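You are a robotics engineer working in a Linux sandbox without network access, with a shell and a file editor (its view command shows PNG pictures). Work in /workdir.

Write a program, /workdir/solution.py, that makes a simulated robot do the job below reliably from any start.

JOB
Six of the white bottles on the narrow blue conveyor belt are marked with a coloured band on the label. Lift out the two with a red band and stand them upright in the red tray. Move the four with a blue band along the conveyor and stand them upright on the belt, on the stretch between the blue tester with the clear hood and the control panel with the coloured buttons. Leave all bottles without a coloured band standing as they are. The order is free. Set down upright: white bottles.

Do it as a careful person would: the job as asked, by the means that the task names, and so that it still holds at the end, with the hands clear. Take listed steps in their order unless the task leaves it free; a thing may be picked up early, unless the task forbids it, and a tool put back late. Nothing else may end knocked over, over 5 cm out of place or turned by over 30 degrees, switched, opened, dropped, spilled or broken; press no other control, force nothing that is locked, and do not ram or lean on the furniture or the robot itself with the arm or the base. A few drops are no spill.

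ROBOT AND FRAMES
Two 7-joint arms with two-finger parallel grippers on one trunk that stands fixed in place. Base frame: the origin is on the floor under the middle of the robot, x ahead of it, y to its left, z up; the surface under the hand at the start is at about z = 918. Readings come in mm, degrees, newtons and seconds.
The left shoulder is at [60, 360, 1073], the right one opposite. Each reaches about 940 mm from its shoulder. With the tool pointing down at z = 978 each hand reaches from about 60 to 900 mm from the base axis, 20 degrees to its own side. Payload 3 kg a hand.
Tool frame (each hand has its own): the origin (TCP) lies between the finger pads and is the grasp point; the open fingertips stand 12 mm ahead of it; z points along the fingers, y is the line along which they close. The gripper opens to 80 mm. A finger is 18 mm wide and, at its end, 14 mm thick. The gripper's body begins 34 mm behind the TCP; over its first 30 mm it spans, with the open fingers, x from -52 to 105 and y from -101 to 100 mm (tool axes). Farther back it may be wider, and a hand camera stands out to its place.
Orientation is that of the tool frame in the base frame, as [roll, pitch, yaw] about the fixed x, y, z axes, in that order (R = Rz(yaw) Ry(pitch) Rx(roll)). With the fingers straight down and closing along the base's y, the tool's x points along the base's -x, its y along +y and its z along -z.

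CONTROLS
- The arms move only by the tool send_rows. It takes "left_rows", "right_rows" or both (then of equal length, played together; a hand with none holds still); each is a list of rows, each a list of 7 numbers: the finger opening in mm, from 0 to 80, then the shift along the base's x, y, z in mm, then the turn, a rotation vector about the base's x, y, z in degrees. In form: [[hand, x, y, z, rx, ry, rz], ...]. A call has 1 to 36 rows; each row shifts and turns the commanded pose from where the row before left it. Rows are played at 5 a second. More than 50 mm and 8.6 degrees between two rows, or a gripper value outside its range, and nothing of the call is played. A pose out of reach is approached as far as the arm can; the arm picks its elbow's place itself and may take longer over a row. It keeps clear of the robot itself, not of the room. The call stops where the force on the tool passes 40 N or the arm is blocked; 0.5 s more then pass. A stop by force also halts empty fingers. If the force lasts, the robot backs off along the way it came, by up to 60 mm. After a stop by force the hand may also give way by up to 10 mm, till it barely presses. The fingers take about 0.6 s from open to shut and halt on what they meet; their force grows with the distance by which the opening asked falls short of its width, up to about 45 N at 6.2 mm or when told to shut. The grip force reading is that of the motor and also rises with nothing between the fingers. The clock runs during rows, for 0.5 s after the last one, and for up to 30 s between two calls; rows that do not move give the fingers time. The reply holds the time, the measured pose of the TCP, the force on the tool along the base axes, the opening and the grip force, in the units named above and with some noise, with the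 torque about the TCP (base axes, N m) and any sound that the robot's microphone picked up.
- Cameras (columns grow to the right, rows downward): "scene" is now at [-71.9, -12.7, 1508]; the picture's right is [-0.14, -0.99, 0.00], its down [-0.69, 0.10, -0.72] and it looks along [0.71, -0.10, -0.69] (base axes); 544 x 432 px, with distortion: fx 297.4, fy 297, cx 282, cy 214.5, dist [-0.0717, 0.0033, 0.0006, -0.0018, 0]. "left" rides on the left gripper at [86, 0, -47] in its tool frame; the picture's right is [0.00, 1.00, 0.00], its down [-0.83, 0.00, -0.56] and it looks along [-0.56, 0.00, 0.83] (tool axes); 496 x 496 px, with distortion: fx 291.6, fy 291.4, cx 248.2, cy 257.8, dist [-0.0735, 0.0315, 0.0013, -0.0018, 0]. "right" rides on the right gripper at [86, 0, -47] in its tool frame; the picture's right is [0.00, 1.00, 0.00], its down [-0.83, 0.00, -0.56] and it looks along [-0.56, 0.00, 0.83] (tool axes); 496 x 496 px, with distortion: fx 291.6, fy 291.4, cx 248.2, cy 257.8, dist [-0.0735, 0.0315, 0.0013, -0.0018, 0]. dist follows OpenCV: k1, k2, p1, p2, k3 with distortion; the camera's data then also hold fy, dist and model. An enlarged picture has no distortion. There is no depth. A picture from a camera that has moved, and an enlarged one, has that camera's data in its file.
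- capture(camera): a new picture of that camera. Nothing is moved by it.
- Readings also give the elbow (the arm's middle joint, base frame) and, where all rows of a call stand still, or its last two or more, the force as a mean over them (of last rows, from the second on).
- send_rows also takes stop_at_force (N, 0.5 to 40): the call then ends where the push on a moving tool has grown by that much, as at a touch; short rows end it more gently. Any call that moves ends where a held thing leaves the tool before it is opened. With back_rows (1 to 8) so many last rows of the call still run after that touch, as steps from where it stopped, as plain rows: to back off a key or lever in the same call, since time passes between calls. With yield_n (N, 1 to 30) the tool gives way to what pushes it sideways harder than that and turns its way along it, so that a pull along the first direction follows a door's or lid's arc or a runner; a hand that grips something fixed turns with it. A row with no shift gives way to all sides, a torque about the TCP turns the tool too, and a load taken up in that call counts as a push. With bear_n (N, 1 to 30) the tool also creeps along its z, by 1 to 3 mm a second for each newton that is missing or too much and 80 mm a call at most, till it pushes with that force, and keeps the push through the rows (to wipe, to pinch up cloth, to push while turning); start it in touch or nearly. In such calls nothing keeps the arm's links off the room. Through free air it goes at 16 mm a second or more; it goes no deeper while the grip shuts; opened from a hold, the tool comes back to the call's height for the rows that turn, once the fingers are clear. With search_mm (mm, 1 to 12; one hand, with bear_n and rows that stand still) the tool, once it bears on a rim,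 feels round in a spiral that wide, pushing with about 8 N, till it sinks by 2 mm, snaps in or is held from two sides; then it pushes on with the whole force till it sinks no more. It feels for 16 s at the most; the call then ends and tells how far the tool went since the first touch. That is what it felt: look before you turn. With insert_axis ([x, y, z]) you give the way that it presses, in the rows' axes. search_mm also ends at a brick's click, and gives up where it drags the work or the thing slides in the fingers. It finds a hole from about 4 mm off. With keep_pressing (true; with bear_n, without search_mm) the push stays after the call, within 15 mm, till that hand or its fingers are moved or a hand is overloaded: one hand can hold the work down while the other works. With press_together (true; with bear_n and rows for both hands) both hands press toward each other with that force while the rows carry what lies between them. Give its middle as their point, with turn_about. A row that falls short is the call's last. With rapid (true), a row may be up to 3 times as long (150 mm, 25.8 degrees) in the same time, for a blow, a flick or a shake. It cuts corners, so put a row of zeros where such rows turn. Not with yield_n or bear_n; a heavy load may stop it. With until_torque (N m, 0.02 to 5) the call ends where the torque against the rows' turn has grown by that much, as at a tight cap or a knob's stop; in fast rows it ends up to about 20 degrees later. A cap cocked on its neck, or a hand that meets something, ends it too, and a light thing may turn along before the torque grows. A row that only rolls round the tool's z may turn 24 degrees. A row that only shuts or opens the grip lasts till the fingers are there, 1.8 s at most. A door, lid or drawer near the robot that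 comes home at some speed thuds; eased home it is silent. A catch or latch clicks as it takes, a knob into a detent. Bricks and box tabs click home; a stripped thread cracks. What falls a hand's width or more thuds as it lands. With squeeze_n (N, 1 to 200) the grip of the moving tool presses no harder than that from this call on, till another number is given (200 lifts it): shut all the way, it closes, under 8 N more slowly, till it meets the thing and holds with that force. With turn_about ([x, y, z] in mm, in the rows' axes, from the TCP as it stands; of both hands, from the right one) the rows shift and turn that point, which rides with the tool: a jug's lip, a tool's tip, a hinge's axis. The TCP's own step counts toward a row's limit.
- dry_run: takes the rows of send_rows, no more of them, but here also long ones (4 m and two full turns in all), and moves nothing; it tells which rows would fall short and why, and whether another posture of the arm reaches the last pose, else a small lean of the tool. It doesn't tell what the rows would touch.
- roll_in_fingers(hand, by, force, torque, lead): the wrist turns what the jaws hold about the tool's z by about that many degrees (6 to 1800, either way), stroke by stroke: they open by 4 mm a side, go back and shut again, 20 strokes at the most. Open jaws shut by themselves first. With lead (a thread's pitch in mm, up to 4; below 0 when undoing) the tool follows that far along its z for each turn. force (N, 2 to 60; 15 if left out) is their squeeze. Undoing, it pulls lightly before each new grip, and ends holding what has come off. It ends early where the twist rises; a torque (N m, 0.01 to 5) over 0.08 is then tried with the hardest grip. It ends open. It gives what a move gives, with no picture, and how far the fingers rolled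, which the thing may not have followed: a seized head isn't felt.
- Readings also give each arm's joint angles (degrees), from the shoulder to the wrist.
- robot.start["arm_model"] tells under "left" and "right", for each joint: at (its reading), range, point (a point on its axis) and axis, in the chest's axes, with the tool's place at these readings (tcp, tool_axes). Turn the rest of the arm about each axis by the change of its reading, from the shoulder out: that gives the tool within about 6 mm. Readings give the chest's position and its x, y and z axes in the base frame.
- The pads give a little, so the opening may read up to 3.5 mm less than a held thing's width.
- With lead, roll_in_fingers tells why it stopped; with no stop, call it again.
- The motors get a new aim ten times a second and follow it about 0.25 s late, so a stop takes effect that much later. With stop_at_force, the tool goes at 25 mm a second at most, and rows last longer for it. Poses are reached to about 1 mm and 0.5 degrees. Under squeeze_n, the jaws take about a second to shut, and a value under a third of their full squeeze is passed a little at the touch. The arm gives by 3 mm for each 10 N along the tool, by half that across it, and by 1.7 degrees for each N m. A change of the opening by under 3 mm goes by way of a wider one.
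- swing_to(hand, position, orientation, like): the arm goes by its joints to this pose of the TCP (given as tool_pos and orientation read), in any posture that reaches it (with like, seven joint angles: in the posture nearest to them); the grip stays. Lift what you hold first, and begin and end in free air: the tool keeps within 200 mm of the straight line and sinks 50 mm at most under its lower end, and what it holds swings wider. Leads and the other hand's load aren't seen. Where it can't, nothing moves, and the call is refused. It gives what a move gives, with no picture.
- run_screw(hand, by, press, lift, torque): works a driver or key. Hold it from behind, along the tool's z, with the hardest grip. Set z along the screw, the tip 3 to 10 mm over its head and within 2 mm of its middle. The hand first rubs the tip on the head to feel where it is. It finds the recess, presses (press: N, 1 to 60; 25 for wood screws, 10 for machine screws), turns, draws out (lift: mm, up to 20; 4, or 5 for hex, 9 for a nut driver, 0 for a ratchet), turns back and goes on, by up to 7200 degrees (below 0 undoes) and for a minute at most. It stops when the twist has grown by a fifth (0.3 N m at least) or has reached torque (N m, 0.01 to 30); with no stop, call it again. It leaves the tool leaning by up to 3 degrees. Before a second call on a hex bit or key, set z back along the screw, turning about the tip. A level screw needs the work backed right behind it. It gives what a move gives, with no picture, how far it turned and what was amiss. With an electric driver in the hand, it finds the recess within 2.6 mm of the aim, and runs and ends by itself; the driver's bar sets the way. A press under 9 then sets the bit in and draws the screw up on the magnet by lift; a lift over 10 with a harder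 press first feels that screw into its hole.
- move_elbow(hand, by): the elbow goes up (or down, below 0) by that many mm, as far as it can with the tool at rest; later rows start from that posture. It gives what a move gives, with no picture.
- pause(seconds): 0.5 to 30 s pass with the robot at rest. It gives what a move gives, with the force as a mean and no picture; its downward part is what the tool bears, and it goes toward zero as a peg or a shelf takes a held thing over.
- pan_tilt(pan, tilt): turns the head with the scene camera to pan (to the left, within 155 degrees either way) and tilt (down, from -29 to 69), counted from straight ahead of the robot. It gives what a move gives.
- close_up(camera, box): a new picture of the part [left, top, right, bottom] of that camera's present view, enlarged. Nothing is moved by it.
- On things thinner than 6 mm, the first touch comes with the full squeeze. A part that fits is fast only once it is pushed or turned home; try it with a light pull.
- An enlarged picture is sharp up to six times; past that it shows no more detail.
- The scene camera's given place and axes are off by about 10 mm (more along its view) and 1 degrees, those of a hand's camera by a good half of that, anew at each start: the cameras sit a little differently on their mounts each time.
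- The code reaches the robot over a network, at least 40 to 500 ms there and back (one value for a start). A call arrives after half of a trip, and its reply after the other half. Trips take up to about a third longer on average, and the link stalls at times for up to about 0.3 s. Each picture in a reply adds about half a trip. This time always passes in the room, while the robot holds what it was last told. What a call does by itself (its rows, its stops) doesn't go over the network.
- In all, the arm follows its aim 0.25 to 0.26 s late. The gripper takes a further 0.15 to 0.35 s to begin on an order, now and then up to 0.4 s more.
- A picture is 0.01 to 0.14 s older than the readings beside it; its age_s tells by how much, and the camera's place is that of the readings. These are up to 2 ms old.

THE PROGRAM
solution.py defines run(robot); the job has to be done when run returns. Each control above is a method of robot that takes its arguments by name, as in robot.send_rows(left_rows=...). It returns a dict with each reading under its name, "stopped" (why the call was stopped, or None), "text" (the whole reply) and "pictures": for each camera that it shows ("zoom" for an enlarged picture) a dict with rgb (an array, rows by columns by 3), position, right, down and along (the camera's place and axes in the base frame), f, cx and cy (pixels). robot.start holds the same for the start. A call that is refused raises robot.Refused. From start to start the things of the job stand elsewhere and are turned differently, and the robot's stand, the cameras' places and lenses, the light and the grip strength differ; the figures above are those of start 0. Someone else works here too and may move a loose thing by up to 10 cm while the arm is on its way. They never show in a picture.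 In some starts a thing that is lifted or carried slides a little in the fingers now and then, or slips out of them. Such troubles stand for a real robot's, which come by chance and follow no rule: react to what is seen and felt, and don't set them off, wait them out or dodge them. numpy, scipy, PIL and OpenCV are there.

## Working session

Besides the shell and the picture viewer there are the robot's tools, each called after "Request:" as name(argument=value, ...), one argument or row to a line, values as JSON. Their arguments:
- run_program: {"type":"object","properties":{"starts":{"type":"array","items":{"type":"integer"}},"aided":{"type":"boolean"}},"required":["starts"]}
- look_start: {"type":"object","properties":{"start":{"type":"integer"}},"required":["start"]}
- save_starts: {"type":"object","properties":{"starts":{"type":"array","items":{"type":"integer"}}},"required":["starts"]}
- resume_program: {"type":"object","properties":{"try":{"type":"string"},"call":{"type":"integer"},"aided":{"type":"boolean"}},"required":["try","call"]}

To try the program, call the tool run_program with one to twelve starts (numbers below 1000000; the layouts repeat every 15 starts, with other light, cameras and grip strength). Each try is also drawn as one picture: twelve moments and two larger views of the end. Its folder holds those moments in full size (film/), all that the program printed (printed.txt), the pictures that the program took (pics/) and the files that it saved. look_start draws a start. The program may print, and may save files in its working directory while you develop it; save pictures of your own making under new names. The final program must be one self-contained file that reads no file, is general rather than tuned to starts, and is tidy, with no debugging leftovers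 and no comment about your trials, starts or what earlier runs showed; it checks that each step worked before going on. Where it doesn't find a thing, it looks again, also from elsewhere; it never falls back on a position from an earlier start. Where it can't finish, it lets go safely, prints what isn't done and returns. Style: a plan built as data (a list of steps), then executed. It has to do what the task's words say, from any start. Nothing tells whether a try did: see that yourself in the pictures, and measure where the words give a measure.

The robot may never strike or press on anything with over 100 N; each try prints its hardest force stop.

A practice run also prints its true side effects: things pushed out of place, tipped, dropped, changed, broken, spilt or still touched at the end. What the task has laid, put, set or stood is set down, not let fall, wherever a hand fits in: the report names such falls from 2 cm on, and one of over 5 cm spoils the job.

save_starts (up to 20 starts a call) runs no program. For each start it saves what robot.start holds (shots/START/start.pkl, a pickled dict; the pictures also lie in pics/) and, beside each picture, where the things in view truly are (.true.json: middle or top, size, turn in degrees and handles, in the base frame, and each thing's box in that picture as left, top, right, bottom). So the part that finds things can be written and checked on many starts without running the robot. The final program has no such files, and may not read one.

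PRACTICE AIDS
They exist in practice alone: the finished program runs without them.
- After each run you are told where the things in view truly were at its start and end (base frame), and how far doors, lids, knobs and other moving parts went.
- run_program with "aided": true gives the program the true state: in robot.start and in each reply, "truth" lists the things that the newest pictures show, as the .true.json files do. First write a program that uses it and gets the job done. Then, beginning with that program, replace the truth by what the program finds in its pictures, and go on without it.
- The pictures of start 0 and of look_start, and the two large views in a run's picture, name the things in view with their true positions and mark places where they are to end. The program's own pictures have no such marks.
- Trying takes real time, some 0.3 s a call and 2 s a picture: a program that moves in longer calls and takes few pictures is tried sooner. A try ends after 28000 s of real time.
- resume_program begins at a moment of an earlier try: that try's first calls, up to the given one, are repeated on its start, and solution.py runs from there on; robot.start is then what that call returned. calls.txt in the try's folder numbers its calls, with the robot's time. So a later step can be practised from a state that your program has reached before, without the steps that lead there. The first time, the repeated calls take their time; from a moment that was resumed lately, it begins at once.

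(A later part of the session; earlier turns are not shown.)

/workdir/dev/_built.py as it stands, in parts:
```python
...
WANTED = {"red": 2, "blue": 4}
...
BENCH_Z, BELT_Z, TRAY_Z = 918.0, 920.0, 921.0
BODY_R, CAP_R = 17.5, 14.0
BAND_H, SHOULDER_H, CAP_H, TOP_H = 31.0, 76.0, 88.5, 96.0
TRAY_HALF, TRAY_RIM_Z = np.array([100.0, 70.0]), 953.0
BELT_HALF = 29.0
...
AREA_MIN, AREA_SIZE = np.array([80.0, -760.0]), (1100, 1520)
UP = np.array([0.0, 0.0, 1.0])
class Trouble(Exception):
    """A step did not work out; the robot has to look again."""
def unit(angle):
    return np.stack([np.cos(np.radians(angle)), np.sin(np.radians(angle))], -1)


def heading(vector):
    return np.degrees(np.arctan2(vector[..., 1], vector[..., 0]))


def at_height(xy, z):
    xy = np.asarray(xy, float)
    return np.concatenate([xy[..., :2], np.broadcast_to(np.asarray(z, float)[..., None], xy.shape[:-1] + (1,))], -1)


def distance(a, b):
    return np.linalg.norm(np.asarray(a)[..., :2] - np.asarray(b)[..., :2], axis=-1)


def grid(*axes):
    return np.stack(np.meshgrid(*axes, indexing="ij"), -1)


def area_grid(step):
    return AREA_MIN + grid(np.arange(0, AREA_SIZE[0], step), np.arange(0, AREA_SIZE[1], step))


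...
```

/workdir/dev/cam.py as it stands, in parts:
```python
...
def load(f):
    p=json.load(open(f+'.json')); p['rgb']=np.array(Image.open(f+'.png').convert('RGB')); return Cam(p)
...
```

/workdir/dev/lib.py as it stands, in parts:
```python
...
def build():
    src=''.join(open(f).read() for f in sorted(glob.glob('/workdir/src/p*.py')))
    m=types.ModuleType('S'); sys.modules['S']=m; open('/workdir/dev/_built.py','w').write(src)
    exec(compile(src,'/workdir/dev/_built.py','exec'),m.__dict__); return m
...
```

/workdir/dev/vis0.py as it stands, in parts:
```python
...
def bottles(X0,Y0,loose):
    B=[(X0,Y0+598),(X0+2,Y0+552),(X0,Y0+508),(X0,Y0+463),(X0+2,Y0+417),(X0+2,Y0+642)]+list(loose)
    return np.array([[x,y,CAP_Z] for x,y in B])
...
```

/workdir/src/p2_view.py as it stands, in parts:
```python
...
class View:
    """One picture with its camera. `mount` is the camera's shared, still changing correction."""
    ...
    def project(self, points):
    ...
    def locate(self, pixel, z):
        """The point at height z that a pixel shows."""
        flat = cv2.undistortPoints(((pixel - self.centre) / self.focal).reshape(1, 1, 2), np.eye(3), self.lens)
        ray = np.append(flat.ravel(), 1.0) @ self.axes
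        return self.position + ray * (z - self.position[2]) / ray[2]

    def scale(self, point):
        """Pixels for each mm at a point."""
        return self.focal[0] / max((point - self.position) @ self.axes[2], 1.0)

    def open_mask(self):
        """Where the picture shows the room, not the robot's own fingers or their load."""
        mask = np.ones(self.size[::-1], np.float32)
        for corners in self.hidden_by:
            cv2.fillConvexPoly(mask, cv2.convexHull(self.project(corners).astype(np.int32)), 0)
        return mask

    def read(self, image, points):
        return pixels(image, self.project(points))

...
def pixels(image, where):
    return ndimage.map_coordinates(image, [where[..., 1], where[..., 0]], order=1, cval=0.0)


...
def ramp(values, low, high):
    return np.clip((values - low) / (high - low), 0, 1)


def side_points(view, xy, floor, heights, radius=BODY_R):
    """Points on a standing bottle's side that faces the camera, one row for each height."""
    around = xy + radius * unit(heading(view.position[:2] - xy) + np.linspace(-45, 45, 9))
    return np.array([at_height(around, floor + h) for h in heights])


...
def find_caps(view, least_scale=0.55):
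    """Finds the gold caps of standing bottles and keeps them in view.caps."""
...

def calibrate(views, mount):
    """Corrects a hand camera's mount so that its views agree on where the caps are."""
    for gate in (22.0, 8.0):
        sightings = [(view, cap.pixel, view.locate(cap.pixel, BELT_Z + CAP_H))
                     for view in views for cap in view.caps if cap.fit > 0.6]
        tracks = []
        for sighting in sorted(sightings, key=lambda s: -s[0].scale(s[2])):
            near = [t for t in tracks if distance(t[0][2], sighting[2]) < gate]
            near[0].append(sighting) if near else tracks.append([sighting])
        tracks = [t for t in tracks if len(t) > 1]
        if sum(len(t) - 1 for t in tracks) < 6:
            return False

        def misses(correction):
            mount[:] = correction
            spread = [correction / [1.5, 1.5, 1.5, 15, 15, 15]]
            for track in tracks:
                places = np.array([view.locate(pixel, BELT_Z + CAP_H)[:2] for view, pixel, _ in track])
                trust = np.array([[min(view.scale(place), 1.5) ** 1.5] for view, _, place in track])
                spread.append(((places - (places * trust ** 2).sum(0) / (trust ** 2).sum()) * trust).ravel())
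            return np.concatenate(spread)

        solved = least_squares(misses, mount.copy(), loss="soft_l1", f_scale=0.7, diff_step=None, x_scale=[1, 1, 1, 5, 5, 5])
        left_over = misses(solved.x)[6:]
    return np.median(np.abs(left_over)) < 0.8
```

```bash
cd /workdir; python3 - <<'EOF'
p='src/p2_view.py'; s=open(p).read()
s=s[:s.index('def calibrate(')]
s+='''def find_pads(views, expected):
    """Pixels of the two finger pads: the dark patches that stay put while the room moves behind them."""
    lightest = np.max([view.bright for view in views], axis=0)
    dark = ndimage.binary_opening(lightest < 0.52, iterations=4)
    labels, count = ndimage.label(dark)
    patches = [np.argwhere(labels == k)[:, ::-1] for k in range(1, count + 1)]
    middles = [patch.mean(0) for patch in patches if 1500 < len(patch) < 6000]
    found = [[m for m in middles if np.linalg.norm(m - pixel) < 70] for pixel in views[0].project(expected)]
    return np.array([near[0] for near in found]) if all(len(near) == 1 for near in found) else None


def adjust(mount, misses):
    """Sets a camera's mount so that misses() becomes small. Gives the typical miss that is left."""
    def all_misses(correction):
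        mount[:] = correction
        return np.r_[correction / [1.0, 1.0, 1.0, 12, 12, 20], misses()]

    best = least_squares(all_misses, mount.copy(), loss="soft_l1", f_scale=0.7, x_scale=[1, 1, 1, 5, 5, 5]).x
    return np.median(np.abs(all_misses(best)[6:]))


def calibrate_hand(views, pads):
    """Corrects a hand camera, so that it sees its own pads in place and its views agree on the caps."""
    pad_pixels = find_pads(views, pads)

    def pad_misses():
        return np.zeros(0) if pad_pixels is None else (views[0].project(pads) - pad_pixels).ravel() / 4

    def cap_misses():
        misses = []
        for track in tracks:
            places = np.array([view.locate(pixel, BELT_Z + CAP_H)[:2] for view, pixel, _ in track])
            trust = np.array([[min(view.scale(place), 1.4) ** 1.5] for view, _, place in track])
            misses.append(((places - (places * trust ** 2).sum(0) / (trust ** 2).sum()) * trust).ravel())
        return np.concatenate(misses)

    if pad_pixels is not None:
        adjust(views[0].mount, pad_misses)
    for gate in (18.0, 6.0):
        sightings = [(view, cap.pixel, view.locate(cap.pixel, BELT_Z + CAP_H))
                     for view in views for cap in view.caps if cap.fit > 0.7]
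        tracks = []
        for sighting in sorted(sightings, key=lambda s: -s[0].scale(s[2])):
            near = [track for track in tracks if distance(track[0][2], sighting[2]) < gate]
            if near:
                near[0].append(sighting)
            else:
                tracks.append([sighting])
        tracks = [track for track in tracks if len(track) > 1]
        if sum(len(track) - 1 for track in tracks) < 5:
            return False
        left_over = adjust(views[0].mount, lambda: np.r_[pad_misses(), cap_misses()])
    return left_over < 0.6


def calibrate_scene(views, known):
    """Corrects the scene camera, so that it sees the known caps in their places."""
    sightings = [(view, cap.pixel) for view in views for cap in view.caps]
    if len(sightings) < 5 or len(known) < 5:
        return False

    def offsets():
        return known[None, :, :2] - np.array([view.locate(pixel, BELT_Z + CAP_H)[:2] for view, pixel in sightings])[:, None]

    shifts = offsets().reshape(-1, 2)
    shifts = shifts[np.linalg.norm(shifts, axis=1) < 90]
    if not len(shifts):
        return False
    shift = max(shifts, key=lambda s: np.exp(-(distance(shifts, s) / 9) ** 2).sum() - np.linalg.norm(s) / 40)
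    for gate in (14.0, 8.0):
        gaps = distance(offsets(), shift)
        pairs = [(view, pixel, known[row.argmin()]) for (view, pixel), row in zip(sightings, gaps) if row.min() < gate]
        if len(pairs) < 5:
            return False
        left_over = adjust(views[0].mount, lambda: np.concatenate([v.project(cap) - pixel for v, pixel, cap in pairs]))
        shift = np.zeros(2)
    return left_over < 1.5


'''
open(p,'w').write(s)
EOF
cat > src/p3_world.py <<'EOF'
# ---------------------------------------------------------------- the map

@dataclass(eq=False)
class Bottle:
    xy: np.ndarray
    error: float = 99.0          # how far off xy may be
    seen: int = 0                # number of the last look that showed it
    votes: dict = field(default_factory=lambda: {"plain": 0.01, "red": 0.0, "blue": 0.0})

    @property
    def band(self):
        return max(self.votes, key=self.votes.get)


@dataclass
class Frame:
    """A place and a heading on the bench, with local coordinates along and across that heading."""
    origin: np.ndarray
    angle: float

    def to_base(self, local):
        return self.origin + np.asarray(local, float) @ unit(np.array([self.angle, self.angle + 90]))

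    def to_local(self, xy):
        return (np.asarray(xy)[..., :2] - self.origin) @ unit(np.array([self.angle, self.angle + 90])).T


def cells(raster, xy, step=1):
    index = np.rint((xy[..., :2] - AREA_MIN) / step).astype(int)
    return raster[np.clip(index[..., 0], 0, raster.shape[0] - 1), np.clip(index[..., 1], 0, raster.shape[1] - 1)]


def top_view(views, colour, low, high, z):
    """How much of a colour the views show at height z, on a 2 mm raster of the bench."""
    places = at_height(area_grid(2), z)
    total, weight = 0.0, 1e-3
    for view in views:
        where = view.project(places)
        visible = pixels(view.open_mask(), where)
        total = total + visible * pixels(ramp(getattr(view, colour), low, high) * (view.bright > 0.12), where)
        weight = weight + visible
    return total / weight


def best_frame(score, start, stages):
    """Coarse to fine search over (x, y, angle). A stage is (spans, steps, width of the edge probes)."""
    best = np.array(start, float)
    for spans, steps, width in stages:
        tried = best + grid(*[np.arange(-a, a + b / 2, b) for a, b in zip(spans, steps)]).reshape(-1, 3)
        axes = np.stack([unit(tried[:, 2]), unit(tried[:, 2] + 90)], 1)
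        scores = score(lambda raster, local: cells(raster, tried[:, None, :2] + local @ axes, 2), width)
        best = tried[scores >= scores.max() - 0.004].mean(0) if width < 5 else tried[scores.argmax()]
    return Frame(best[:2], best[2]), scores.max()


class World:
    """What is known of the bench. In the belt's frame x runs across it, away from the robot, y along it."""

    def __init__(self):
        self.bottles = []
        self.belt = self.tray = None
        self.tester_y = self.panel_y = None
        self.looks = 0

    def marked(self, band=None):
        return [b for b in self.bottles if b.band != "plain" and band in (None, b.band)]

    def floor(self, xy):
        if self.tray and (np.abs(self.tray.to_local(xy)) < TRAY_HALF).all():
            return TRAY_Z
        return BENCH_Z if self.belt and abs(self.belt.to_local(xy)[0]) > BELT_HALF + 8 else BELT_Z

    def stretch(self):
        """From where to where along the belt the blue bottles belong."""
        return self.panel_y + 20, self.tester_y - 82

    def is_home(self, bottle):
        if bottle.band == "red":
            return bool((np.abs(self.tray.to_local(bottle.xy)) < TRAY_HALF - BODY_R).all())
        across, along = self.belt.to_local(bottle.xy)
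        return abs(across) < BELT_HALF - BODY_R and self.stretch()[0] + 25 < along < self.stretch()[1] - 25

    def homes(self, band):
        """Places for the bottles with this band, the preferred ones first."""
        if band == "red":
            return self.tray.to_base([[-42, 0], [42, 0], [0, 0], [-55, 25], [55, -25], [-55, -25], [55, 25]])
        far, near = self.stretch()
        along = np.arange(near - 62, far + 40, -58)
        return self.belt.to_base([[0, y] for y in [*along[:WANTED["blue"]][::-1], *along[WANTED["blue"]:]]])

    def obstacles(self, skip=None):
        """Everything as upright prisms: (corners, rounding, top)."""
        def box(x0, x1, y0, y1, top):
            return self.belt.to_base([[x0, y0], [x1, y0], [x1, y1], [x0, y1]]), 0, top

        things = []
        for bottle in self.bottles:
            if bottle is not skip:
                things += [([bottle.xy], BODY_R, BELT_Z + SHOULDER_H), ([bottle.xy], CAP_R, BELT_Z + TOP_H)]
                if bottle.band == "plain" and self.belt and self.belt.to_local(bottle.xy)[0] < -85:
                    things.append(([bottle.xy], 62, 945))                      # the tray that it stands in
        if self.tray:
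            rim = self.tray.to_base((TRAY_HALF - 3) * [[1, 1], [1, -1], [-1, -1], [-1, 1]])
            things += [([rim[k - 1], rim[k]], 3, TRAY_RIM_Z) for k in range(4)]
        if self.belt:
            things.append(box(90, 450, -900, 900, 1018))                       # glassware and tools behind the belt
            if self.tester_y is None:
                things.append(box(106, 450, -900, 900, 1100))
            else:
                y = self.tester_y
                things += [box(78, 280, y - 82, y + 82, 984),                  # the tester, its hood and handle
                           box(137, 280, y - 57, y + 57, 1100), box(106, 140, y - 44, y + 44, 1090)]
            if self.panel_y is not None:
                y = self.panel_y
                things += [box(-290, -70, y - 110, y, 1000), box(-290, -70, y - 500, y - 110, 1060),
                           box(48, 72, y - 85, y + 20, 960), box(45, 70, y - 44, y - 17, 1046)]   # gate and lever
        return things

    def heights(self, around, above=0.0, skip=None):
        """A 1 mm raster of the obstacles' tops, each grown sideways and upward."""
        raster = np.full(AREA_SIZE, BENCH_Z, np.float32)
        for corners, rounding, top in sorted(self.obstacles(skip), key=lambda thing: thing[2]):
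            corners = np.rint((np.array(corners) - AREA_MIN)[:, ::-1] * 16).astype(np.int32)
            cv2.fillConvexPoly(raster, corners, top + above, shift=4)
            if rounding + around >= 1:
                cv2.polylines(raster, [np.vstack([corners, corners[:1]])], True, top + above,
                              int(round(2 * (rounding + around))), shift=4)
        return raster

    # ---- what the pictures add

    def absorb(self, view, slack=0.0):
        """Brings the bottles up to date with a view. A view with slack is too coarse to rule one out."""
        self.looks += 1
        unseen = list(self.bottles)
        for cap in sorted(view.caps, key=lambda c: -c.fit):
            middle = view.locate(cap.pixel, BELT_Z + CAP_H)
            middle = view.locate(cap.pixel, self.floor(middle) + CAP_H)
            if self.belt and self.belt.to_local(middle)[0] > 100 + slack:
                continue
            error = slack + (0.3 + 1.5 / view.scale(middle)) / cap.fit ** 2
            bottle = min(self.bottles, key=lambda b: distance(b.xy, middle), default=None)
            if bottle is None or distance(bottle.xy, middle) > 30:
                bottle = Bottle(middle[:2])
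                self.bottles.append(bottle)
            elif bottle in unseen:
                unseen.remove(bottle)
            else:
                continue
            if error < 1.3 * bottle.error or distance(bottle.xy, middle) > 2 * error + 2:
                bottle.xy, bottle.error = middle[:2], error
            bottle.seen = self.looks
        tops, visible = self.heights(-1.0), view.open_mask()

        def in_sight(points, beyond):
            rays = view.position - points
            rays /= np.linalg.norm(rays, axis=-1, keepdims=True)
            along = points[..., None, :] + rays[..., None, :] * np.arange(beyond, 260, 4)[:, None]
            return (cells(tops, along) < along[..., 2]).all(-1) & (view.read(visible, points) > 0.99)

        for bottle in list(self.bottles):
            if bottle not in unseen:
                read_band(view, bottle, self.floor(bottle.xy), in_sight)
            elif not slack:
                lid = at_height(bottle.xy + 9 * unit(np.arange(0, 360, 45)), BELT_Z + TOP_H + 1)
                if view.scale(lid[0]) > 0.6 and in_sight(lid, 4).all() and view.read(view.gold, lid).mean() < 0.3:
                    self.bottles.remove(bottle)

    def find_belt(self, views):
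        blue = top_view(views, "blue", 0.12, 0.3, BELT_Z)
        along = np.arange(-600, 400, 12.0)

        def score(read, width):
            def line(across):
                return read(blue, np.stack([np.full_like(along, across), along], -1))
            return sum((line(side * (BELT_HALF - width)) - line(side * (BELT_HALF + width))).mean(1) for side in (-1, 1))

        belt, fit = best_frame(score, (750, 0, 0), [((300, 0, 24), (6, 1, 1), 10), ((10, 0, 1.5), (1, 1, 0.15), 3)])
        if fit > 0.25:
            self.belt = belt
        return fit > 0.25

    def find_tester(self, views):
        """The tester is the blue top with a green button and display just behind the belt."""
        blue, green = top_view(views, "blue", 0.08, 0.2, 968), top_view(views, "green", 0.12, 0.3, 972)
        along = np.arange(-700, 700, 2.0)
        strip = self.belt.to_base(grid(np.arange(80, 136, 4.0), along))
        blue, green = cells(blue, strip, 2), cells(green, strip, 2)
        cover = ramp(np.maximum(blue, green).mean(0), 0.15, 0.45)
        shape = np.r_[-np.ones(15), np.ones(80), -np.ones(15)] / 80
        score = np.convolve(cover, shape, "same") * (np.convolve(green.mean(0), np.ones(80) / 80, "same") > 0.02)
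        if score.max() > 0.6:
            self.tester_y = along[score > score.max() - 0.03].mean()
        return score.max() > 0.6

    def find_panel(self, views):
        """The panel begins just before its green button, which has a red one beside it."""
        places = area_grid(2)
        across, along = np.moveaxis(self.belt.to_local(places), -1, 0)
        for view in views:
            green = ndimage.uniform_filter(top_view([view], "green", 0.12, 0.3, 968), 5) > 0.7
            red = ndimage.uniform_filter(top_view([view], "red", 0.25, 0.5, 968), 5) > 0.7
            labels, count = ndimage.label(green & (across > -330) & (across < -80) & (along < self.tester_y - 250))
            for button in sorted((places[labels == k].mean(0) for k in range(1, count + 1)), key=lambda p: -p[1]):
                if red[distance(places, button - 46 * unit(self.belt.angle + 90)) < 20].any():
                    self.panel_y = self.belt.to_local(button)[1] + 55
                    return True
        return False

    def find_tray(self, views):
        """Fits the tray's outline to the edge of the red patch; parts of it may be hidden."""
        rim, foot = (top_view(views, "red", 0.4, 0.6, z) for z in (TRAY_RIM_Z - 2, BENCH_Z + 2))
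        body = ndimage.uniform_filter(rim, 45)
        if body.max() < 0.35:
            return False
        sides = [(np.array(side), t) for side in ((1, 0), (-1, 0), (0, 1), (0, -1))
                 for t in np.linspace(-0.85, 0.85, 9 if side[0] else 13)]
        edge = np.array([(side + t * np.abs(side[::-1])) * TRAY_HALF for side, t in sides])
        outward = np.array([side for side, _ in sides])
        inside = grid(np.linspace(-85, 85, 6), np.linspace(-55, 55, 4)).reshape(-1, 2)

        def score(read, width):
            def red(out):
                return np.minimum(read(rim, edge + outward * out), read(foot, edge + outward * (out - 2)))
            return 0.7 * (red(-width) - red(width)).mean(1) + 0.3 * read(rim, inside).mean(1)

        start = (*area_grid(2)[body > 0.9 * body.max()].mean(0), 0)
        tray, fit = best_frame(score, start, [((90, 90, 90), (10, 10, 6), 12), ((12, 12, 6), (3, 3, 2), 6),
                                              ((5, 5, 3), (1, 1, 0.75), 3)])
        if fit < 0.55:
            return False
        if self.tray:
            tray.angle += 180 * round((self.tray.angle - tray.angle) / 180)
            self.follow_tray(tray)
        self.tray = tray
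        return True

    def follow_tray(self, tray):
        """What stands in a tray that was moved has gone with it."""
        if distance(tray.origin, self.tray.origin) > 8 or abs(tray.angle - self.tray.angle) > 6:
            for bottle in self.bottles:
                if self.floor(bottle.xy) == TRAY_Z:
                    bottle.xy, bottle.error = tray.to_base(self.tray.to_local(bottle.xy)), 10.0


def read_band(view, bottle, floor, in_sight):
    """Adds a vote on a standing bottle's band, if enough of its label is in sight."""
    sight = view.position - at_height(bottle.xy, floor + BAND_H)
    slant = np.linalg.norm(sight[:2]) / np.linalg.norm(sight)
    band = side_points(view, bottle.xy, floor, BAND_H + np.array([-4, 0, 4]))
    paper = side_points(view, bottle.xy, floor, (46, 52, 58))
    on_band, on_paper = in_sight(band, 12), in_sight(paper, 12)
    if 14 * slant * view.scale(band[1, 4]) < 3.5 or on_band.sum() < 10 or on_paper.sum() < 8:
        return
    red, blue = (view.read(colour, band)[on_band] - np.median(view.read(colour, paper)[on_paper])
                 for colour in (view.red, view.blue))
    shares = {"red": np.mean(red > 0.25), "blue": np.mean(blue > 0.15)}
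    shares["plain"] = 0.6 * (1 - sum(shares.values()))
    for name in bottle.votes:
        bottle.votes[name] = 0.8 * bottle.votes[name] + shares[name] * on_band.mean()


EOF
cat > src/p4_paths.py <<'EOF'
# ---------------------------------------------------------------- the hand and its paths

SHOULDERS = {"left": np.array([60.0, 360.0, 1073.0]), "right": np.array([60.0, -360.0, 1073.0])}
WRIST_REACH = 702.0                  # from the shoulder to the wrist, with the elbow still bent
GRIP_H, HOVER, CLEARANCE = 89.0, 42.0, 14.0
WIDE, AJAR = 80.0, 42.0              # finger openings for looking and for going round a cap
CAMERA, CAMERA_SLANT = np.array([86.0, 0.0, -47.0]), 34.0
PAD_MIDDLE = np.array([0.0, 4.5, 2.0])    # from the middle of a pad's face
HAND_BOXES = [((-32, -103, -100), (32, 103, -34)), ((-52, -25, -100), (-32, 25, -34)),
              ((64, -20, -85), (106, 20, -34)), ((-55, -55, -170), (55, 55, -100))]
MARGINS = ((3.0, 1e4), (6.0, 6.0), (10.0, 1.5), (16.0, 0.4))     # (gap, cost of having less than that)
YAWS = np.arange(-127.5, 128, 7.5)
LEANS = (0, 8, 15, 21, 27)

Pose = namedtuple("Pose", "position turn")
Carry = namedtuple("Carry", "cost hand lean places yaws")


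def tool_turn(yaw, lean):
    """Fingers down, then leaned about their closing line toward the heading `yaw`, away from the camera."""
    angles = np.stack(np.broadcast_arrays(yaw, 180.0 - np.asarray(lean)), -1)
    return Rotation.from_euler("ZY", angles, degrees=True)


def finger_boxes(opening):
    return [((-10, side * opening / 2, front), (10, side * (opening / 2 + thick), back))
            for side in (-1, 1) for thick, front, back in ((15, 12, -10), (21, -10, -22), (27, -22, -34))]


def box_points(low, high, spacing):
    points = grid(*[np.linspace(a, b, int(np.ceil(abs(b - a) / spacing)) + 1) for a, b in zip(low, high)]).reshape(-1, 3)
    return points[(np.isclose(points, low) | np.isclose(points, high)).any(1)]


def hand_points(opening):
    return np.vstack([box_points(*box, 15) for box in HAND_BOXES] + [box_points(*box, 8) for box in finger_boxes(opening)])


def reach_cost(hand, positions, turns):
    """Small within easy reach, huge beyond the arm's length or the wrist's range."""
    axes = turns.as_matrix()
    to_shoulder = SHOULDERS[hand] - (positions - 207 * axes[..., 2])
    along = (to_shoulder * axes[..., 2]).sum(-1)
    length = np.hypot(along, np.sqrt((to_shoulder ** 2).sum(-1) - along ** 2) - 88)
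    twist = np.abs((heading(axes[..., 1]) - 90 - heading(-to_shoulder) + 180) % 360 - 180)
    crossed = positions[..., 1] * np.sign(SHOULDERS[hand][1]) < -330
    return ramp(length, WRIST_REACH - 25, WRIST_REACH) + 1e4 * ((length > WRIST_REACH) | (twist > 102) | crossed)


class Room:
    """Tells how tight a pose of the hand is among the mapped obstacles."""

    def __init__(self, world, skip=None):
        self.rasters = [(world.heights(gap, gap, skip), cost) for gap, cost in MARGINS]

    def cost(self, positions, turns, opening):
        offsets = np.einsum("...ij,nj->...ni", turns.as_matrix(), hand_points(opening))
        points = (positions[..., None, :] + offsets).astype(np.float32)
        index = np.clip(np.rint(points[..., :2] - AREA_MIN).astype(np.int32), 0, np.array(AREA_SIZE) - 1)
        flat = index[..., 0] * AREA_SIZE[1] + index[..., 1]
        return sum(cost * (raster.take(flat) > points[..., 2]).any(-1) for raster, cost in self.rasters)


def resample(points, spacing):
    run = np.r_[0, np.cumsum(np.linalg.norm(np.diff(points, axis=0), axis=1))]
    even = np.linspace(0, run[-1], int(run[-1] / spacing) + 2)
    return np.stack([np.interp(even, run, column) for column in points.T], -1)


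def low_route(world, bottle, start, goal):
    """Places of the grip on a way that keeps a bottle just above the bench and wide of other things."""
    step = 5
    places = area_grid(step)

    def rise(gap):
        return np.maximum(cells(world.heights(BODY_R + gap, skip=bottle), places) - BELT_Z, 0)

    toll = 1 + 0.25 * rise(4) + 4.0 * (rise(8) > 0) + 2.0 * (rise(18) > 0) + 1.0 * (rise(38) > 0) + 1.0 * (rise(125) > 160)
    number = np.arange(toll.size).reshape(toll.shape)
    inner = number[2:-2, 2:-2].ravel()
    moves = ((1, 0), (0, 1), (1, 1), (1, -1), (2, 1), (2, -1), (1, 2), (1, -2))
    ends = [inner + dx * toll.shape[1] + dy for dx, dy in moves]
    costs = [np.hypot(*move) * (toll.flat[inner] + toll.flat[end]) for move, end in zip(moves, ends)]
    graph = sparse.csr_matrix((np.concatenate(costs), (np.tile(inner, len(moves)), np.concatenate(ends))), (toll.size,) * 2)
    _, before = dijkstra(graph, directed=False, indices=cells(number, goal, step), return_predecessors=True)
    nodes = [cells(number, start, step)]
    while before[nodes[-1]] >= 0:
        nodes.append(before[nodes[-1]])
    way = resample(np.vstack([start, places.reshape(-1, 2)[nodes[1:-1]], goal]), 2.0)
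    way[1:-1] = ndimage.gaussian_filter1d(way, 4, axis=0, mode="nearest")[1:-1]
    way = resample(way, 8.0)
    tops = np.maximum(cells(world.heights(BODY_R + 2, skip=bottle), way), BELT_Z)
    tops = ndimage.gaussian_filter1d(ndimage.maximum_filter1d(tops, 13, mode="nearest"), 1.5, mode="nearest")
    return at_height(way, tops + CLEARANCE + GRIP_H)


def plan_carry(world, room, hand, lean, places, first_yaw=None, picking=True):
    """The best turn of the hand at each place of a route. None where the hand can't follow it."""
    turns = tool_turn(YAWS, lean)

    def end_cost(xy):
        grip = at_height(xy, world.floor(xy) + GRIP_H)
        above = grip + UP * HOVER
        return 3 * (room.cost(grip, turns, AJAR) + reach_cost(hand, above, turns)) + np.abs(YAWS) / 200

    total = end_cost(places[0]) if picking else np.zeros(len(YAWS))
    if first_yaw is not None:
        total = total + 1e4 * (np.abs(YAWS - first_yaw) > 3.8)
    last = end_cost(places[-1])
    if total.min() >= 1e4 or last.min() >= 1e4:
        return None
    options = []
    for place in places:
        shifted = np.stack([np.r_[np.inf, total[:-1]] + 0.08, total, np.r_[total[1:], np.inf] + 0.08])
        options.append(shifted.argmin(0) - 1)
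        total = shifted.min(0) + room.cost(place, turns, 2 * CAP_R) * 0.3 + reach_cost(hand, place, turns) * 0.1
    total = total + last
    if total.min() >= 1e3:
        return None
    choice = [total.argmin()]
    for option in options[::-1]:
        choice.append(choice[-1] + option[choice[-1]])
    return Carry(total.min() + (lean / 9) ** 2, hand, lean, np.vstack([places[0], places]), YAWS[choice[::-1]])


def best_carry(world, bottle, start, goal, hands, ruled_out=()):
    places, room = low_route(world, bottle, start, goal), Room(world, bottle)
    carries = [plan_carry(world, room, hand, lean, places)
               for hand in hands for lean in LEANS if (hand, lean) not in ruled_out]
    return min(filter(None, carries), key=lambda carry: carry.cost, default=None)


def between(poses, spacing=12.0):
    """Closely spaced positions and turns along a list of poses."""
    positions = np.array([pose.position for pose in poses])
    turns = Rotation.concatenate([pose.turn for pose in poses])
    lengths = np.maximum(np.linalg.norm(np.diff(positions, axis=0), axis=1), 130 * (turns[1:] * turns[:-1].inv()).magnitude())
    run = np.r_[0, np.cumsum(lengths + 1e-6)]
    even = np.linspace(0, run[-1], int(run[-1] / spacing) + 2)
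    return np.stack([np.interp(even, run, column) for column in positions.T], -1), Slerp(run, turns)(even)


def free_way(world, hand, start, goal, opening):
    """Poses for the empty hand: straight if there is room, else drawn up and back on the way."""
    room = Room(world)

    def aside(pose, z, back):
        position = pose.position.copy()
        position[2] = max(position[2], z)
        if world.belt and back is not None:
            position[:2] -= unit(world.belt.angle) * max(world.belt.to_local(position)[0] + back, 0)
        return Pose(position, pose.turn)

    def cost(way):
        positions, turns = between([start] + way)
        tight = np.minimum(room.cost(positions, turns, opening), 300)
        return tight.sum() + np.minimum(reach_cost(hand, positions, turns), 30).sum() + 0.1 * len(positions)

    ways = [[goal]] + [[aside(start, z, back), aside(goal, z, back), goal]
                       for z in (1060, 1095, 1135) for back in (None, 40, 130)]
    return min(ways, key=cost)


def viewpoint(world, hand, aim, swing=0.0, span=230.0):
    """A pose from which the hand's camera sees a place; `swing` turns it off the arm's own heading."""
    room = Room(world)
    aim = at_height(aim, BELT_Z + 70)
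    for more, share in ((0, 1), (50, 1), (50, 0.5), (120, 0.5), (220, 0), (350, 0)):
        yaw = heading(aim - SHOULDERS[hand]) + swing * share
        for lean in (0, 10, 20):
            turn = tool_turn(yaw, lean)
            camera = aim + (span + more) * tool_turn(yaw, lean + CAMERA_SLANT - 4).apply(-UP)
            position = camera - turn.apply(CAMERA)
            position[2] = np.clip(position[2], 1095, 1260)
            if distance(position, SHOULDERS[hand]) > 260 and room.cost(position, turn, WIDE) + reach_cost(hand, position, turn) < 0.9:
                return Pose(position, turn)
    raise Trouble("no place to look from")


EOF
cat > src/p5_arm.py <<'EOF'
# ---------------------------------------------------------------- the arms

class Arm:
    def __init__(self, robot, hand):
        self.robot, self.hand = robot, hand
        self.mount = np.zeros(6)
        self.opening = WIDE
        self.load = None
        self.parked = False
        self.note(robot.start)

    def note(self, reply):
        self.pose = Pose(np.array(reply[self.hand + "_tool_pos"], float),
                         Rotation.from_euler("xyz", reply[self.hand + "_orientation"], degrees=True))
        self.width = reply[self.hand + "_grip_width"]

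    def rows(self, positions, turns):
        shifts = np.diff(positions, axis=0)
        twists = (turns[1:] * turns[:-1].inv()).as_rotvec(degrees=True)
        return [[self.opening, *shift.tolist(), *twist.tolist()] for shift, twist in zip(shifts, twists)]

    def send(self, rows, **options):
        """Plays rows. Gives the reason if they were stopped."""
        for first in range(0, len(rows), 36):
            reply = self.robot.send_rows(**{self.hand + "_rows": rows[first:first + 36]}, **options)
            self.note(reply)
            if reply["stopped"]:
                return reply["stopped"]
        return None

    def glide(self, poses, speed, **options):
        """Goes through poses with a gentle start and end. Gives the reason if it was stopped."""
        self.parked = False
        positions, turns = between([self.pose, *poses], 0.5)
        length = (len(positions) - 1) * 0.5
        count = int(np.ceil(length / (0.2 * speed))) + (2 if speed > 30 else 0)
        pace = np.minimum(np.minimum(np.arange(count), np.arange(count)[::-1]) + 1, 3 if speed > 30 else 1)
        stops = np.rint(np.r_[0, np.cumsum(pace)] / pace.sum() * (len(positions) - 1)).astype(int)
        return self.send(self.rows(positions[stops], turns[stops]), **options)

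    def move(self, poses, speed=90.0, within=8.0, **options):
        """Like glide, but it has to get there."""
        stopped = self.glide(poses, speed, **options)
        if stopped:
            raise Trouble(f"{self.hand} arm stopped: {stopped}")
        if np.linalg.norm(self.pose.position - poses[-1].position) > within:
            raise Trouble(f"{self.hand} arm fell short")

    def raised(self, by):
        return Pose(self.pose.position + UP * by, self.pose.turn)

    def fingers(self, opening):
        self.opening = opening
        self.send([[opening, 0, 0, 0, 0, 0, 0]] * 3)

    def holds(self):
        return abs(self.width - 2 * CAP_R + 1) < 4.5

    def can_follow(self, poses):
        positions = np.array([pose.position for pose in [self.pose, *poses]])
        turns = Rotation.concatenate([pose.turn for pose in [self.pose, *poses]])
        return "would fall short" not in self.robot.dry_run(**{self.hand + "_rows": self.rows(positions, turns)})["text"]

    def in_base(self, points):
        return self.pose.position + self.pose.turn.apply(points)

    def pads(self):
        return self.in_base([PAD_MIDDLE * [1, side, 1] + [0, side * self.width / 2, 0] for side in (-1, 1)])

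    def look(self):
        hiding = [self.in_base(box_points(np.array(low) + [-2, 0, 0], np.array(high) + [2, 0, 0], 99))
                  for low, high in finger_boxes(self.width - 3)]
        if self.load:
            hiding.append(self.pose.position + box_points((-20, -20, -GRIP_H - 10), (20, 20, 10), 200))
        view = View(self.robot.capture(camera=self.hand)["pictures"][self.hand], self.mount, hiding)
        find_caps(view)
        return view


EOF
python3 -c "
import sys; sys.path.insert(0,'dev')
from lib import *; S=build()
print(S.tool_turn(0,0).as_matrix().round(2)); print(S.tool_turn(90,20).as_matrix().round(2)); print(len(S.hand_points(42)))"
```

```text
[[-1.  0.  0.]
 [ 0.  1.  0.]
 [-0.  0. -1.]]
[[-0.   -1.    0.  ]
 [-0.94  0.    0.34]
 [-0.34  0.   -0.94]]
1052
```

```bash
cd /workdir; cat > src/p6_job.py <<'EOF'
# ---------------------------------------------------------------- the job

Step = namedtuple("Step", "action subject")


class Job:
    def __init__(self, robot):
        self.robot = robot
        self.arms = {hand: Arm(robot, hand) for hand in SHOULDERS}
        self.world = World()
        self.scene_mount = np.zeros(6)
        self.scene_view = None
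        self.setbacks = {}
        self.last_place = None

    # ---- getting about

    def travel(self, arm, goal, opening):
        for other in self.arms.values():
            if other is not arm:
                self.park(other)
        way = free_way(self.world, arm.hand, arm.pose, goal, max(opening, arm.opening))
        arm.opening = opening
        arm.move(way, 170)

    def park(self, arm):
        if not arm.parked:
            goal = Pose(np.array([330, 540 * np.sign(SHOULDERS[arm.hand][1]), 1220.0]), tool_turn(0, 0))
            way = free_way(self.world, arm.hand, arm.pose, goal, arm.opening)
            arm.move(way, 200, within=40)
            arm.parked = True

    def nearest_arm(self, xy):
        return min(self.arms.values(), key=lambda arm: distance(xy, SHOULDERS[arm.hand]))

    # ---- looking

    def from_head(self, around=None, half=0.0):
        """A picture of the scene camera: all of it, or enlarged around a place."""
        hiding = [arm.in_base(box_points(*box, 999)) for arm in self.arms.values()
                  for box in HAND_BOXES + finger_boxes(arm.width) + [((-90, -90, -300), (90, 90, -110))]]
        hiding += [arm.pose.position + box_points((-22, -22, -GRIP_H - 12), (22, 22, 10), 999)
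                   for arm in self.arms.values() if arm.load]
        if around is None:
            self.scene_view = View(self.robot.capture(camera="scene")["pictures"]["scene"], self.scene_mount, hiding)
            return self.scene_view
        whole, middle = self.scene_view, at_height(around, BELT_Z + 45)
        size = np.minimum(2 * half * whole.scale(middle) / whole.size[0], 1) * whole.size
        corner = np.clip(whole.project(middle) - size / 2, 0, whole.size - size)
        box = [int(v) for v in (*corner, *(corner + size))]
        view = View(self.robot.close_up(camera="scene", box=box)["pictures"]["zoom"], self.scene_mount, hiding)
        find_caps(view)
        return view

    def from_hand(self, arm, aim, swing=0.0, span=230.0):
        self.travel(arm, viewpoint(self.world, arm.hand, aim, swing, span), WIDE)
        return arm.look()

    def look_at(self, aim, swing=0.0, span=230.0, arm=None):
        view = self.from_hand(arm or self.nearest_arm(aim), aim, swing, span)
        self.world.absorb(view)
        return view

    def overview(self):
        """With the arms aside, the head finds the belt and, roughly, the bottles on it."""
        for arm in self.arms.values():
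            self.park(arm)
        for pan, tilt in ((0, 44), (0, 32), (-15, 40), (15, 40)):
            self.robot.pan_tilt(pan=pan, tilt=tilt)
            rough = World()
            if rough.find_belt([self.from_head()]):
                views = [self.from_head(rough.belt.to_base([-50, y]), 270) for y in (330, -80)]
                for view in views:
                    rough.absorb(view, slack=6)
                if rough.marked():
                    self.world.belt = rough.belt
                    return rough, views
        raise Trouble("found no belt with banded bottles")

    def survey(self):
        """Calibrates the cameras and maps the bench."""
        world = self.world
        rough, head_views = self.overview()
        views = {}
        for hand, arm in self.arms.items():
            nearest = sorted(rough.marked(), key=lambda b: distance(b.xy, SHOULDERS[hand]))[:4]
            aim = np.mean([b.xy for b in nearest], axis=0)
            views[hand] = []
            for swing, span in ((-40, 220), (0, 290), (40, 220), (0, 190), (20, 330), (-20, 260)):
                views[hand].append(self.from_hand(arm, aim, swing, span))
                if len(views[hand]) == 1:
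                    pads = arm.pads()
                if len(views[hand]) >= 4 and calibrate_hand(views[hand], pads):
                    break
            else:
                raise Trouble(f"could not calibrate the {hand} camera")
        near_views = views["left"] + views["right"]
        world.find_belt(near_views)
        for view in near_views:
            world.absorb(view)
        known = [at_height(b.xy, world.floor(b.xy) + CAP_H) for b in world.bottles if b.error < 4]
        if not calibrate_scene(head_views, np.array(known)):
            raise Trouble("could not calibrate the scene camera")
        for view in head_views:
            world.absorb(view, slack=6)
        self.find_stretch(views["right"])
        self.find_tray()

    def find_stretch(self, views):
        world = self.world
        for y in (0, -200, 200, -400):
            if world.find_tester(views[-4:]):
                break
            views = [self.look_at(world.belt.to_base([40, y]), span=320)]
        else:
            raise Trouble("found no tester")
        views = views[-4:]
        for y, swing in ((-290, 0), (-420, -35), (-550, -35), (-350, -60)):
            views.append(self.look_at(world.belt.to_base([-50, world.tester_y + y]), swing, 300))
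            if len(views) > 5 and world.find_panel([*views[-2:], self.scene_view]) or world.find_panel(views[-1:]):
                break
        else:
            raise Trouble("found no control panel")
        tester, panel = (world.belt.to_base([0, y]) for y in (world.tester_y, world.panel_y))
        world.find_belt(views)
        world.tester_y, world.panel_y = (world.belt.to_local(xy)[1] for xy in (tester, panel))

    def find_tray(self):
        if self.world.find_tray([self.from_head()]):
            return
        for arm in self.arms.values():
            self.park(arm)
        if self.world.find_tray([self.from_head()]):
            return
        for y in (-250, 50, 300):
            if self.world.find_tray([self.look_at(np.array([480.0, y]), span=380)]):
                return
        raise Trouble("found no red tray")

    def search(self, band):
        """Looks for a missing bottle: where the last trouble was, then all over the bench."""
        world = self.world

        def complete():
            return len(world.marked(band)) >= WANTED[band]

        for swing, span in ((0, 230), (35, 330)):
            if self.last_place is not None and not complete():
                self.look_at(self.last_place, swing, span)
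        if complete():
            return
        for arm in self.arms.values():
            self.park(arm)
        for place in grid([-50.0, -380.0], [-330.0, 0.0, 330.0]).reshape(-1, 2):
            if not complete():
                world.absorb(self.from_head(world.belt.to_base(place), 250), slack=6)
        for swing in (-25, 25):
            for y in (250, 50, -150, -350):
                if not complete():
                    self.look_at(world.belt.to_base([-20, y]), swing, 280)
        if not complete():
            raise Trouble(f"a bottle with a {band} band is missing")

    def inspect(self, band):
        """Sees for itself that the bottles with this band stand where they belong."""
        world = self.world
        since = world.looks
        if band == "red":
            self.find_tray()
        for swing in (0, 35, -35):
            self.look_at(np.mean([b.xy for b in world.marked(band)] or world.homes(band), axis=0), swing, 250)
            if sum(b.seen > since and world.is_home(b) for b in world.marked(band)) >= WANTED[band]:
                return
        world.bottles = [b for b in world.bottles if b.band != band or b.seen > since or not world.is_home(b)]
        raise Trouble(f"the bottles with a {band} band are not all in place")

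    # ---- handling

    def free_home(self, bottle):
        others = [b.xy for b in self.world.bottles if b is not bottle]
        for gap in (54, 46):
            for home in self.world.homes(bottle.band):
                if not others or distance(others, home).min() > gap:
                    return home
        raise Trouble("no free place to set the bottle")

    def spare_place(self, bottle, near, hands):
        """A clear place on the bench, close to `near` and in easy reach of these hands."""
        world = self.world
        places = area_grid(10).reshape(-1, 2)
        across = world.belt.to_local(places)[:, 0]
        price = distance(places, near) + 1e5 * ((across > -95) | (across < -420) | (np.abs(places[:, 1]) > 330))
        price += 1e5 * (np.abs(world.tray.to_local(places)) < TRAY_HALF).all(1)
        for gap, cost in ((12, 1e5), (35, 300), (70, 80)):
            price += cost * (cells(world.heights(BODY_R + gap, skip=bottle), places) > BELT_Z)
        for hand in hands:
            price += 10 * np.maximum(distance(places, SHOULDERS[hand]) - 720, 0)
        return places[price.argmin()]

    def choose_carry(self, bottle, ruled_out):
        """Straight to its home if one hand can do that with ease, else to where the other hand takes over."""
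        world = self.world
        home = self.free_home(bottle)
        direct = best_carry(world, bottle, bottle.xy, home, SHOULDERS, ruled_out)
        if direct is None or direct.cost > EASY:
            relay = self.spare_place(bottle, (bottle.xy + home) / 2, SHOULDERS)
            first = best_carry(world, bottle, bottle.xy, relay, SHOULDERS, ruled_out)
            if first and distance(relay, bottle.xy) > 40 and (direct is None or first.cost + EASY < direct.cost):
                return first, lambda: self.spare_place(bottle, relay, SHOULDERS)
        if direct is None:
            raise Trouble("no way to move the bottle")
        return direct, lambda: self.free_home(bottle)

    def grip_pose(self, xy, yaw, lean, above=0.0):
        return Pose(at_height(xy, self.world.floor(xy) + GRIP_H + above), tool_turn(yaw, lean))

    def approach(self, bottle):
        """Brings a hand over a bottle and sees from there that it is the right one, in the right place."""
        band, ruled_out = bottle.band, set()
        for _ in range(8):
            carry, find_goal = self.choose_carry(bottle, ruled_out)
            arm, planned_at = self.arms[carry.hand], bottle.xy
            hover = self.grip_pose(bottle.xy, carry.yaws[0], carry.lean, HOVER)
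            self.travel(arm, hover, AJAR)
            self.world.absorb(arm.look())
            if bottle not in self.world.bottles or bottle.seen != self.world.looks or bottle.band != band:
                raise Trouble("the bottle is not where it was seen")
            if distance(bottle.xy, planned_at) > 6:
                continue
            places = low_route(self.world, bottle, bottle.xy, find_goal())
            checked = plan_carry(self.world, Room(self.world, bottle), arm.hand, carry.lean, places, carry.yaws[0])
            if checked is None:
                continue
            poses = poses_of(checked)
            trial = [self.grip_pose(bottle.xy, carry.yaws[0], carry.lean), *poses[::len(poses) // 12 + 1],
                     self.grip_pose(places[-1], checked.yaws[-1], carry.lean, HOVER)]
            if arm.can_follow(trial):
                return arm, checked, find_goal
            ruled_out.add((carry.hand, carry.lean))
        raise Trouble("found no grip on the bottle")

    def pick_up(self, arm, bottle, carry):
        grip = self.grip_pose(bottle.xy, carry.yaws[0], carry.lean)
        arm.move([Pose(grip.position + UP * 26, grip.turn)], 60)
        arm.move([grip], 25, stop_at_force=5)
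        if np.linalg.norm(arm.pose.position - grip.position) > 1.3:
            arm.move([grip], 20)
        arm.load = bottle
        arm.fingers(0.0)
        if not arm.holds():
            raise Trouble("the fingers missed the cap")

    def haul(self, arm, poses, speed):
        """Moves a held bottle and checks that it is still held."""
        try:
            arm.move(poses, speed)
        finally:
            self.last_place = arm.load.xy = arm.pose.position[:2]
            arm.load.error = 10.0
        if not arm.holds():
            raise Trouble("the bottle slipped out")

    def carry(self, arm, find_goal):
        """Takes the held bottle to its goal. On the way and over the goal, looks whether anything has moved."""
        world, bottle = self.world, arm.load
        yaw, lean = yaw_and_lean(arm.pose.turn)
        for stage in range(8):
            goal = find_goal()
            if stage and distance(goal, arm.pose.position) < (14 if bottle.band == "red" else 4):
                return
            places = low_route(world, bottle, arm.pose.position[:2], goal)
            carry = plan_carry(world, Room(world, bottle), arm.hand, lean, places, yaw, picking=False)
            if carry is None:
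                raise Trouble("the way is blocked")
            poses = poses_of(carry)
            count = len(poses) - 20 if len(poses) > 32 else len(poses)
            if poses[0].position[2] > arm.pose.position[2] + 3:
                self.haul(arm, poses[:1], 50)
            self.haul(arm, poses[:count], 110)
            yaw = carry.yaws[count - 1]
            world.find_tray([self.from_head()])
        raise Trouble("the goal keeps moving")

    def set_down(self, arm):
        """Lowers the held bottle till it stands, lets go and sees that it stays."""
        bottle, turn, xy = arm.load, arm.pose.turn, arm.pose.position[:2]
        rest = at_height(xy, self.world.floor(xy) + GRIP_H)
        if arm.pose.position[2] > rest[2] + CLEARANCE + 8:
            self.haul(arm, [Pose(rest + UP * CLEARANCE, turn)], 40)
        touched = arm.glide([Pose(rest - UP * 7, turn)], 10, stop_at_force=3)
        if not arm.holds():
            raise Trouble("the bottle slipped out")
        if not touched:
            raise Trouble("the bottle met no surface")
        self.let_go(arm)
        self.world.absorb(arm.look())
        if bottle.seen != self.world.looks:
            raise Trouble("the bottle does not stand where it was set")

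    def let_go(self, arm):
        arm.fingers(AJAR)
        arm.load = None
        arm.move([arm.raised(HOVER)], 60, within=20)

    def bring(self, bottle):
        """Moves a bottle to its home, if need be by way of a place where the hands change."""
        for _ in range(3):
            if bottle not in self.world.bottles or self.world.is_home(bottle):
                return
            self.last_place = bottle.xy
            arm, carry, find_goal = self.approach(bottle)
            self.pick_up(arm, bottle, carry)
            self.carry(arm, find_goal)
            self.set_down(arm)

    def free_hands(self):
        """After trouble: what a hand still holds is stood on the bench, and the hands are drawn up."""
        for arm in self.arms.values():
            if arm.load and arm.holds():
                try:
                    if arm.pose.position[2] > TRAY_Z + GRIP_H + 3:
                        place = self.spare_place(arm.load, arm.pose.position, [arm.hand])
                        self.carry(arm, lambda: place)
                    self.set_down(arm)
                except Trouble:
                    if arm.load and arm.holds():
                        arm.glide([Pose(at_height(arm.pose.position, BENCH_Z + GRIP_H - 7), arm.pose.turn)], 10, stop_at_force=3)
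            if arm.load:
                arm.fingers(AJAR)
                arm.load = None
            if arm.pose.position[2] < BELT_Z + GRIP_H + HOVER - 8:
                arm.glide([Pose(at_height(arm.pose.position, BELT_Z + GRIP_H + HOVER), arm.pose.turn)], 50)

    def rest(self, _=None):
        for arm in self.arms.values():
            self.park(arm)

    # ---- the plan

    def make_plan(self):
        """The steps that are left. Bottles in front and near the stretch go first, troublesome ones last."""
        world = self.world
        waiting = [b for b in world.marked() if not world.is_home(b)]
        waiting.sort(key=lambda b: (self.setbacks.get(b, 0) // 2, world.belt.to_local(b.xy) @ [1.0, 1.0]))
        missing = [band for band in WANTED if len(world.marked(band)) < WANTED[band]]
        if missing:
            return [Step("search", band) for band in missing]
        return [*(Step("bring", bottle) for bottle in waiting), *(Step("inspect", band) for band in WANTED), Step("rest", None)]

    def work(self):
        self.survey()
        for _ in range(25):
            step = None
            try:
                for step in self.make_plan():
                    getattr(self, step.action)(step.subject)
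                if step.action == "rest":
                    return True
            except Trouble as trouble:
                print(f"{step.action}: {trouble}")
                self.setbacks[step.subject] = self.setbacks.get(step.subject, 0) + 1
                self.free_hands()
                self.find_tray()
                if self.last_place is not None:
                    self.look_at(self.last_place)
        return False


def run(robot):
    job = Job(robot)
    print("done" if job.work() else "not done")
EOF
python3 - <<'EOF'
p='/workdir/src/p4_paths.py'; s=open(p).read()
s=s.replace('''def finger_boxes(''','''def yaw_and_lean(turn):
    axes = turn.as_matrix()
    return (heading(axes[:, 1]) + 90) % 360 - 180, np.degrees(np.arcsin(-axes[2, 0]))


def finger_boxes(''')
s=s.replace('''def best_carry(''','''def poses_of(carry):
    yaws = ndimage.gaussian_filter1d(carry.yaws, 1.0, mode="nearest")
    yaws[[0, -1]] = carry.yaws[[0, -1]]
    return [Pose(place, tool_turn(yaw, carry.lean)) for place, yaw in zip(carry.places, yaws)]


def best_carry(''')
s=s.replace('''LEANS = (0, 8, 15, 21, 27)
''','''LEANS = (0, 8, 15, 21, 27)
EASY = 12.0                          # a carry that costs less than this is better than changing hands
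''')
open(p,'w').write(s)
EOF
cat > dev/tail.py <<'EOF'


# ======== development logging ========
import pickle as _pk, traceback as _tb, time as _time
_MODE = "@MODE@"
_real_run = run
_LOG = []
_LAST = {}
class _Rec:
    def __init__(s, r):
        s.r = r; s.start = r.start; s.Refused = r.Refused
    def __getattr__(s, n):
        f = getattr(s.r, n)
        def g(**k):
            rep = f(**k)
            _LOG.append((n, k, {a: ({c: {x: y for x, y in p.items() if x != 'rgb'} for c, p in b.items()} if a == 'pictures' else b) for a, b in rep.items()}))
            _LAST.update({a: b for a, b in rep.items() if a in ('clock',)})
            if rep.get('stopped'):
                h = 'left' if 'left_rows' in k else 'right'
                print(f"      #{len(_LOG)} stop: {rep['stopped']} | {rep.get(h+'_tool_pos')} w={rep.get(h+'_grip_width')} F={rep.get(h+'_wrist_force')}")
            for line in rep['text'].splitlines():
                if 'sound' in line or 'heard' in line or 'would fall' in line: print(f"      #{len(_LOG)}", line[:200])
            return rep
        return g
def _fmt(a):
    if isinstance(a, Bottle): return f"{a.band}@{np.round(a.xy,1).tolist()}"
    if isinstance(a, Arm): return f"{a.hand}@{np.round(a.pose.position,1).tolist()} w={a.width}"
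    if isinstance(a, Carry): return f"carry({a.hand} cost={a.cost:.1f} lean={a.lean:.0f} yaw={a.yaws[0]}->{a.yaws[-1]} to={a.places[-1].round().tolist()} zmax={a.places[:,2].max():.0f})"
    if isinstance(a, np.ndarray): return str(a.round().tolist())
    return '' if callable(a) else str(a)
def _trace(name):
    f = getattr(Job, name)
    def g(s, *a, **k):
        print(f"  #{len(_LOG)} t={_LAST.get('clock')} {name}", *map(_fmt, a))
        return f(s, *a, **k)
    setattr(Job, name, g)
for _n in ('search', 'inspect', 'bring', 'pick_up', 'carry', 'set_down', 'let_go', 'free_hands', 'stand_up'):
    if hasattr(Job, _n): _trace(_n)
def _dump(job):
    w = job.world
    print('MAP belt', w.belt, 'tester', w.tester_y, 'panel', w.panel_y, 'tray', w.tray)
    print('MAP', [_fmt(b) for b in w.marked()], len(w.bottles))
    print('MAP mounts', [a.mount.round(2).tolist() for a in job.arms.values()], job.scene_mount.round(2).tolist())
_survey = Job.survey
def _survey2(s):
    try: _survey(s)
    finally: _dump(s)
    if _MODE == 'survey': raise SystemExit
Job.survey = _survey2
def run(robot):
    try:
        _real_run(_Rec(robot))
    except SystemExit:
        pass
    except Exception:
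        _tb.print_exc(); print(_tb.format_exc())
    finally:
        _pk.dump(_LOG, open('log.pkl', 'wb'))
EOF
cat > dev/build.sh <<'EOF'
#!/bin/bash
cd /workdir; cat src/p*.py > solution.py
[ -n "$1" ] && sed "s/@MODE@/$1/" dev/tail.py >> solution.py
python3 -c "import ast;ast.parse(open('solution.py').read())" && wc -l solution.py
EOF
chmod +x dev/build.sh; dev/build.sh survey; df -h . | tail -1
```

```text
1276 solution.py
/dev/vda        252G  1.5G   80G   2% /
```

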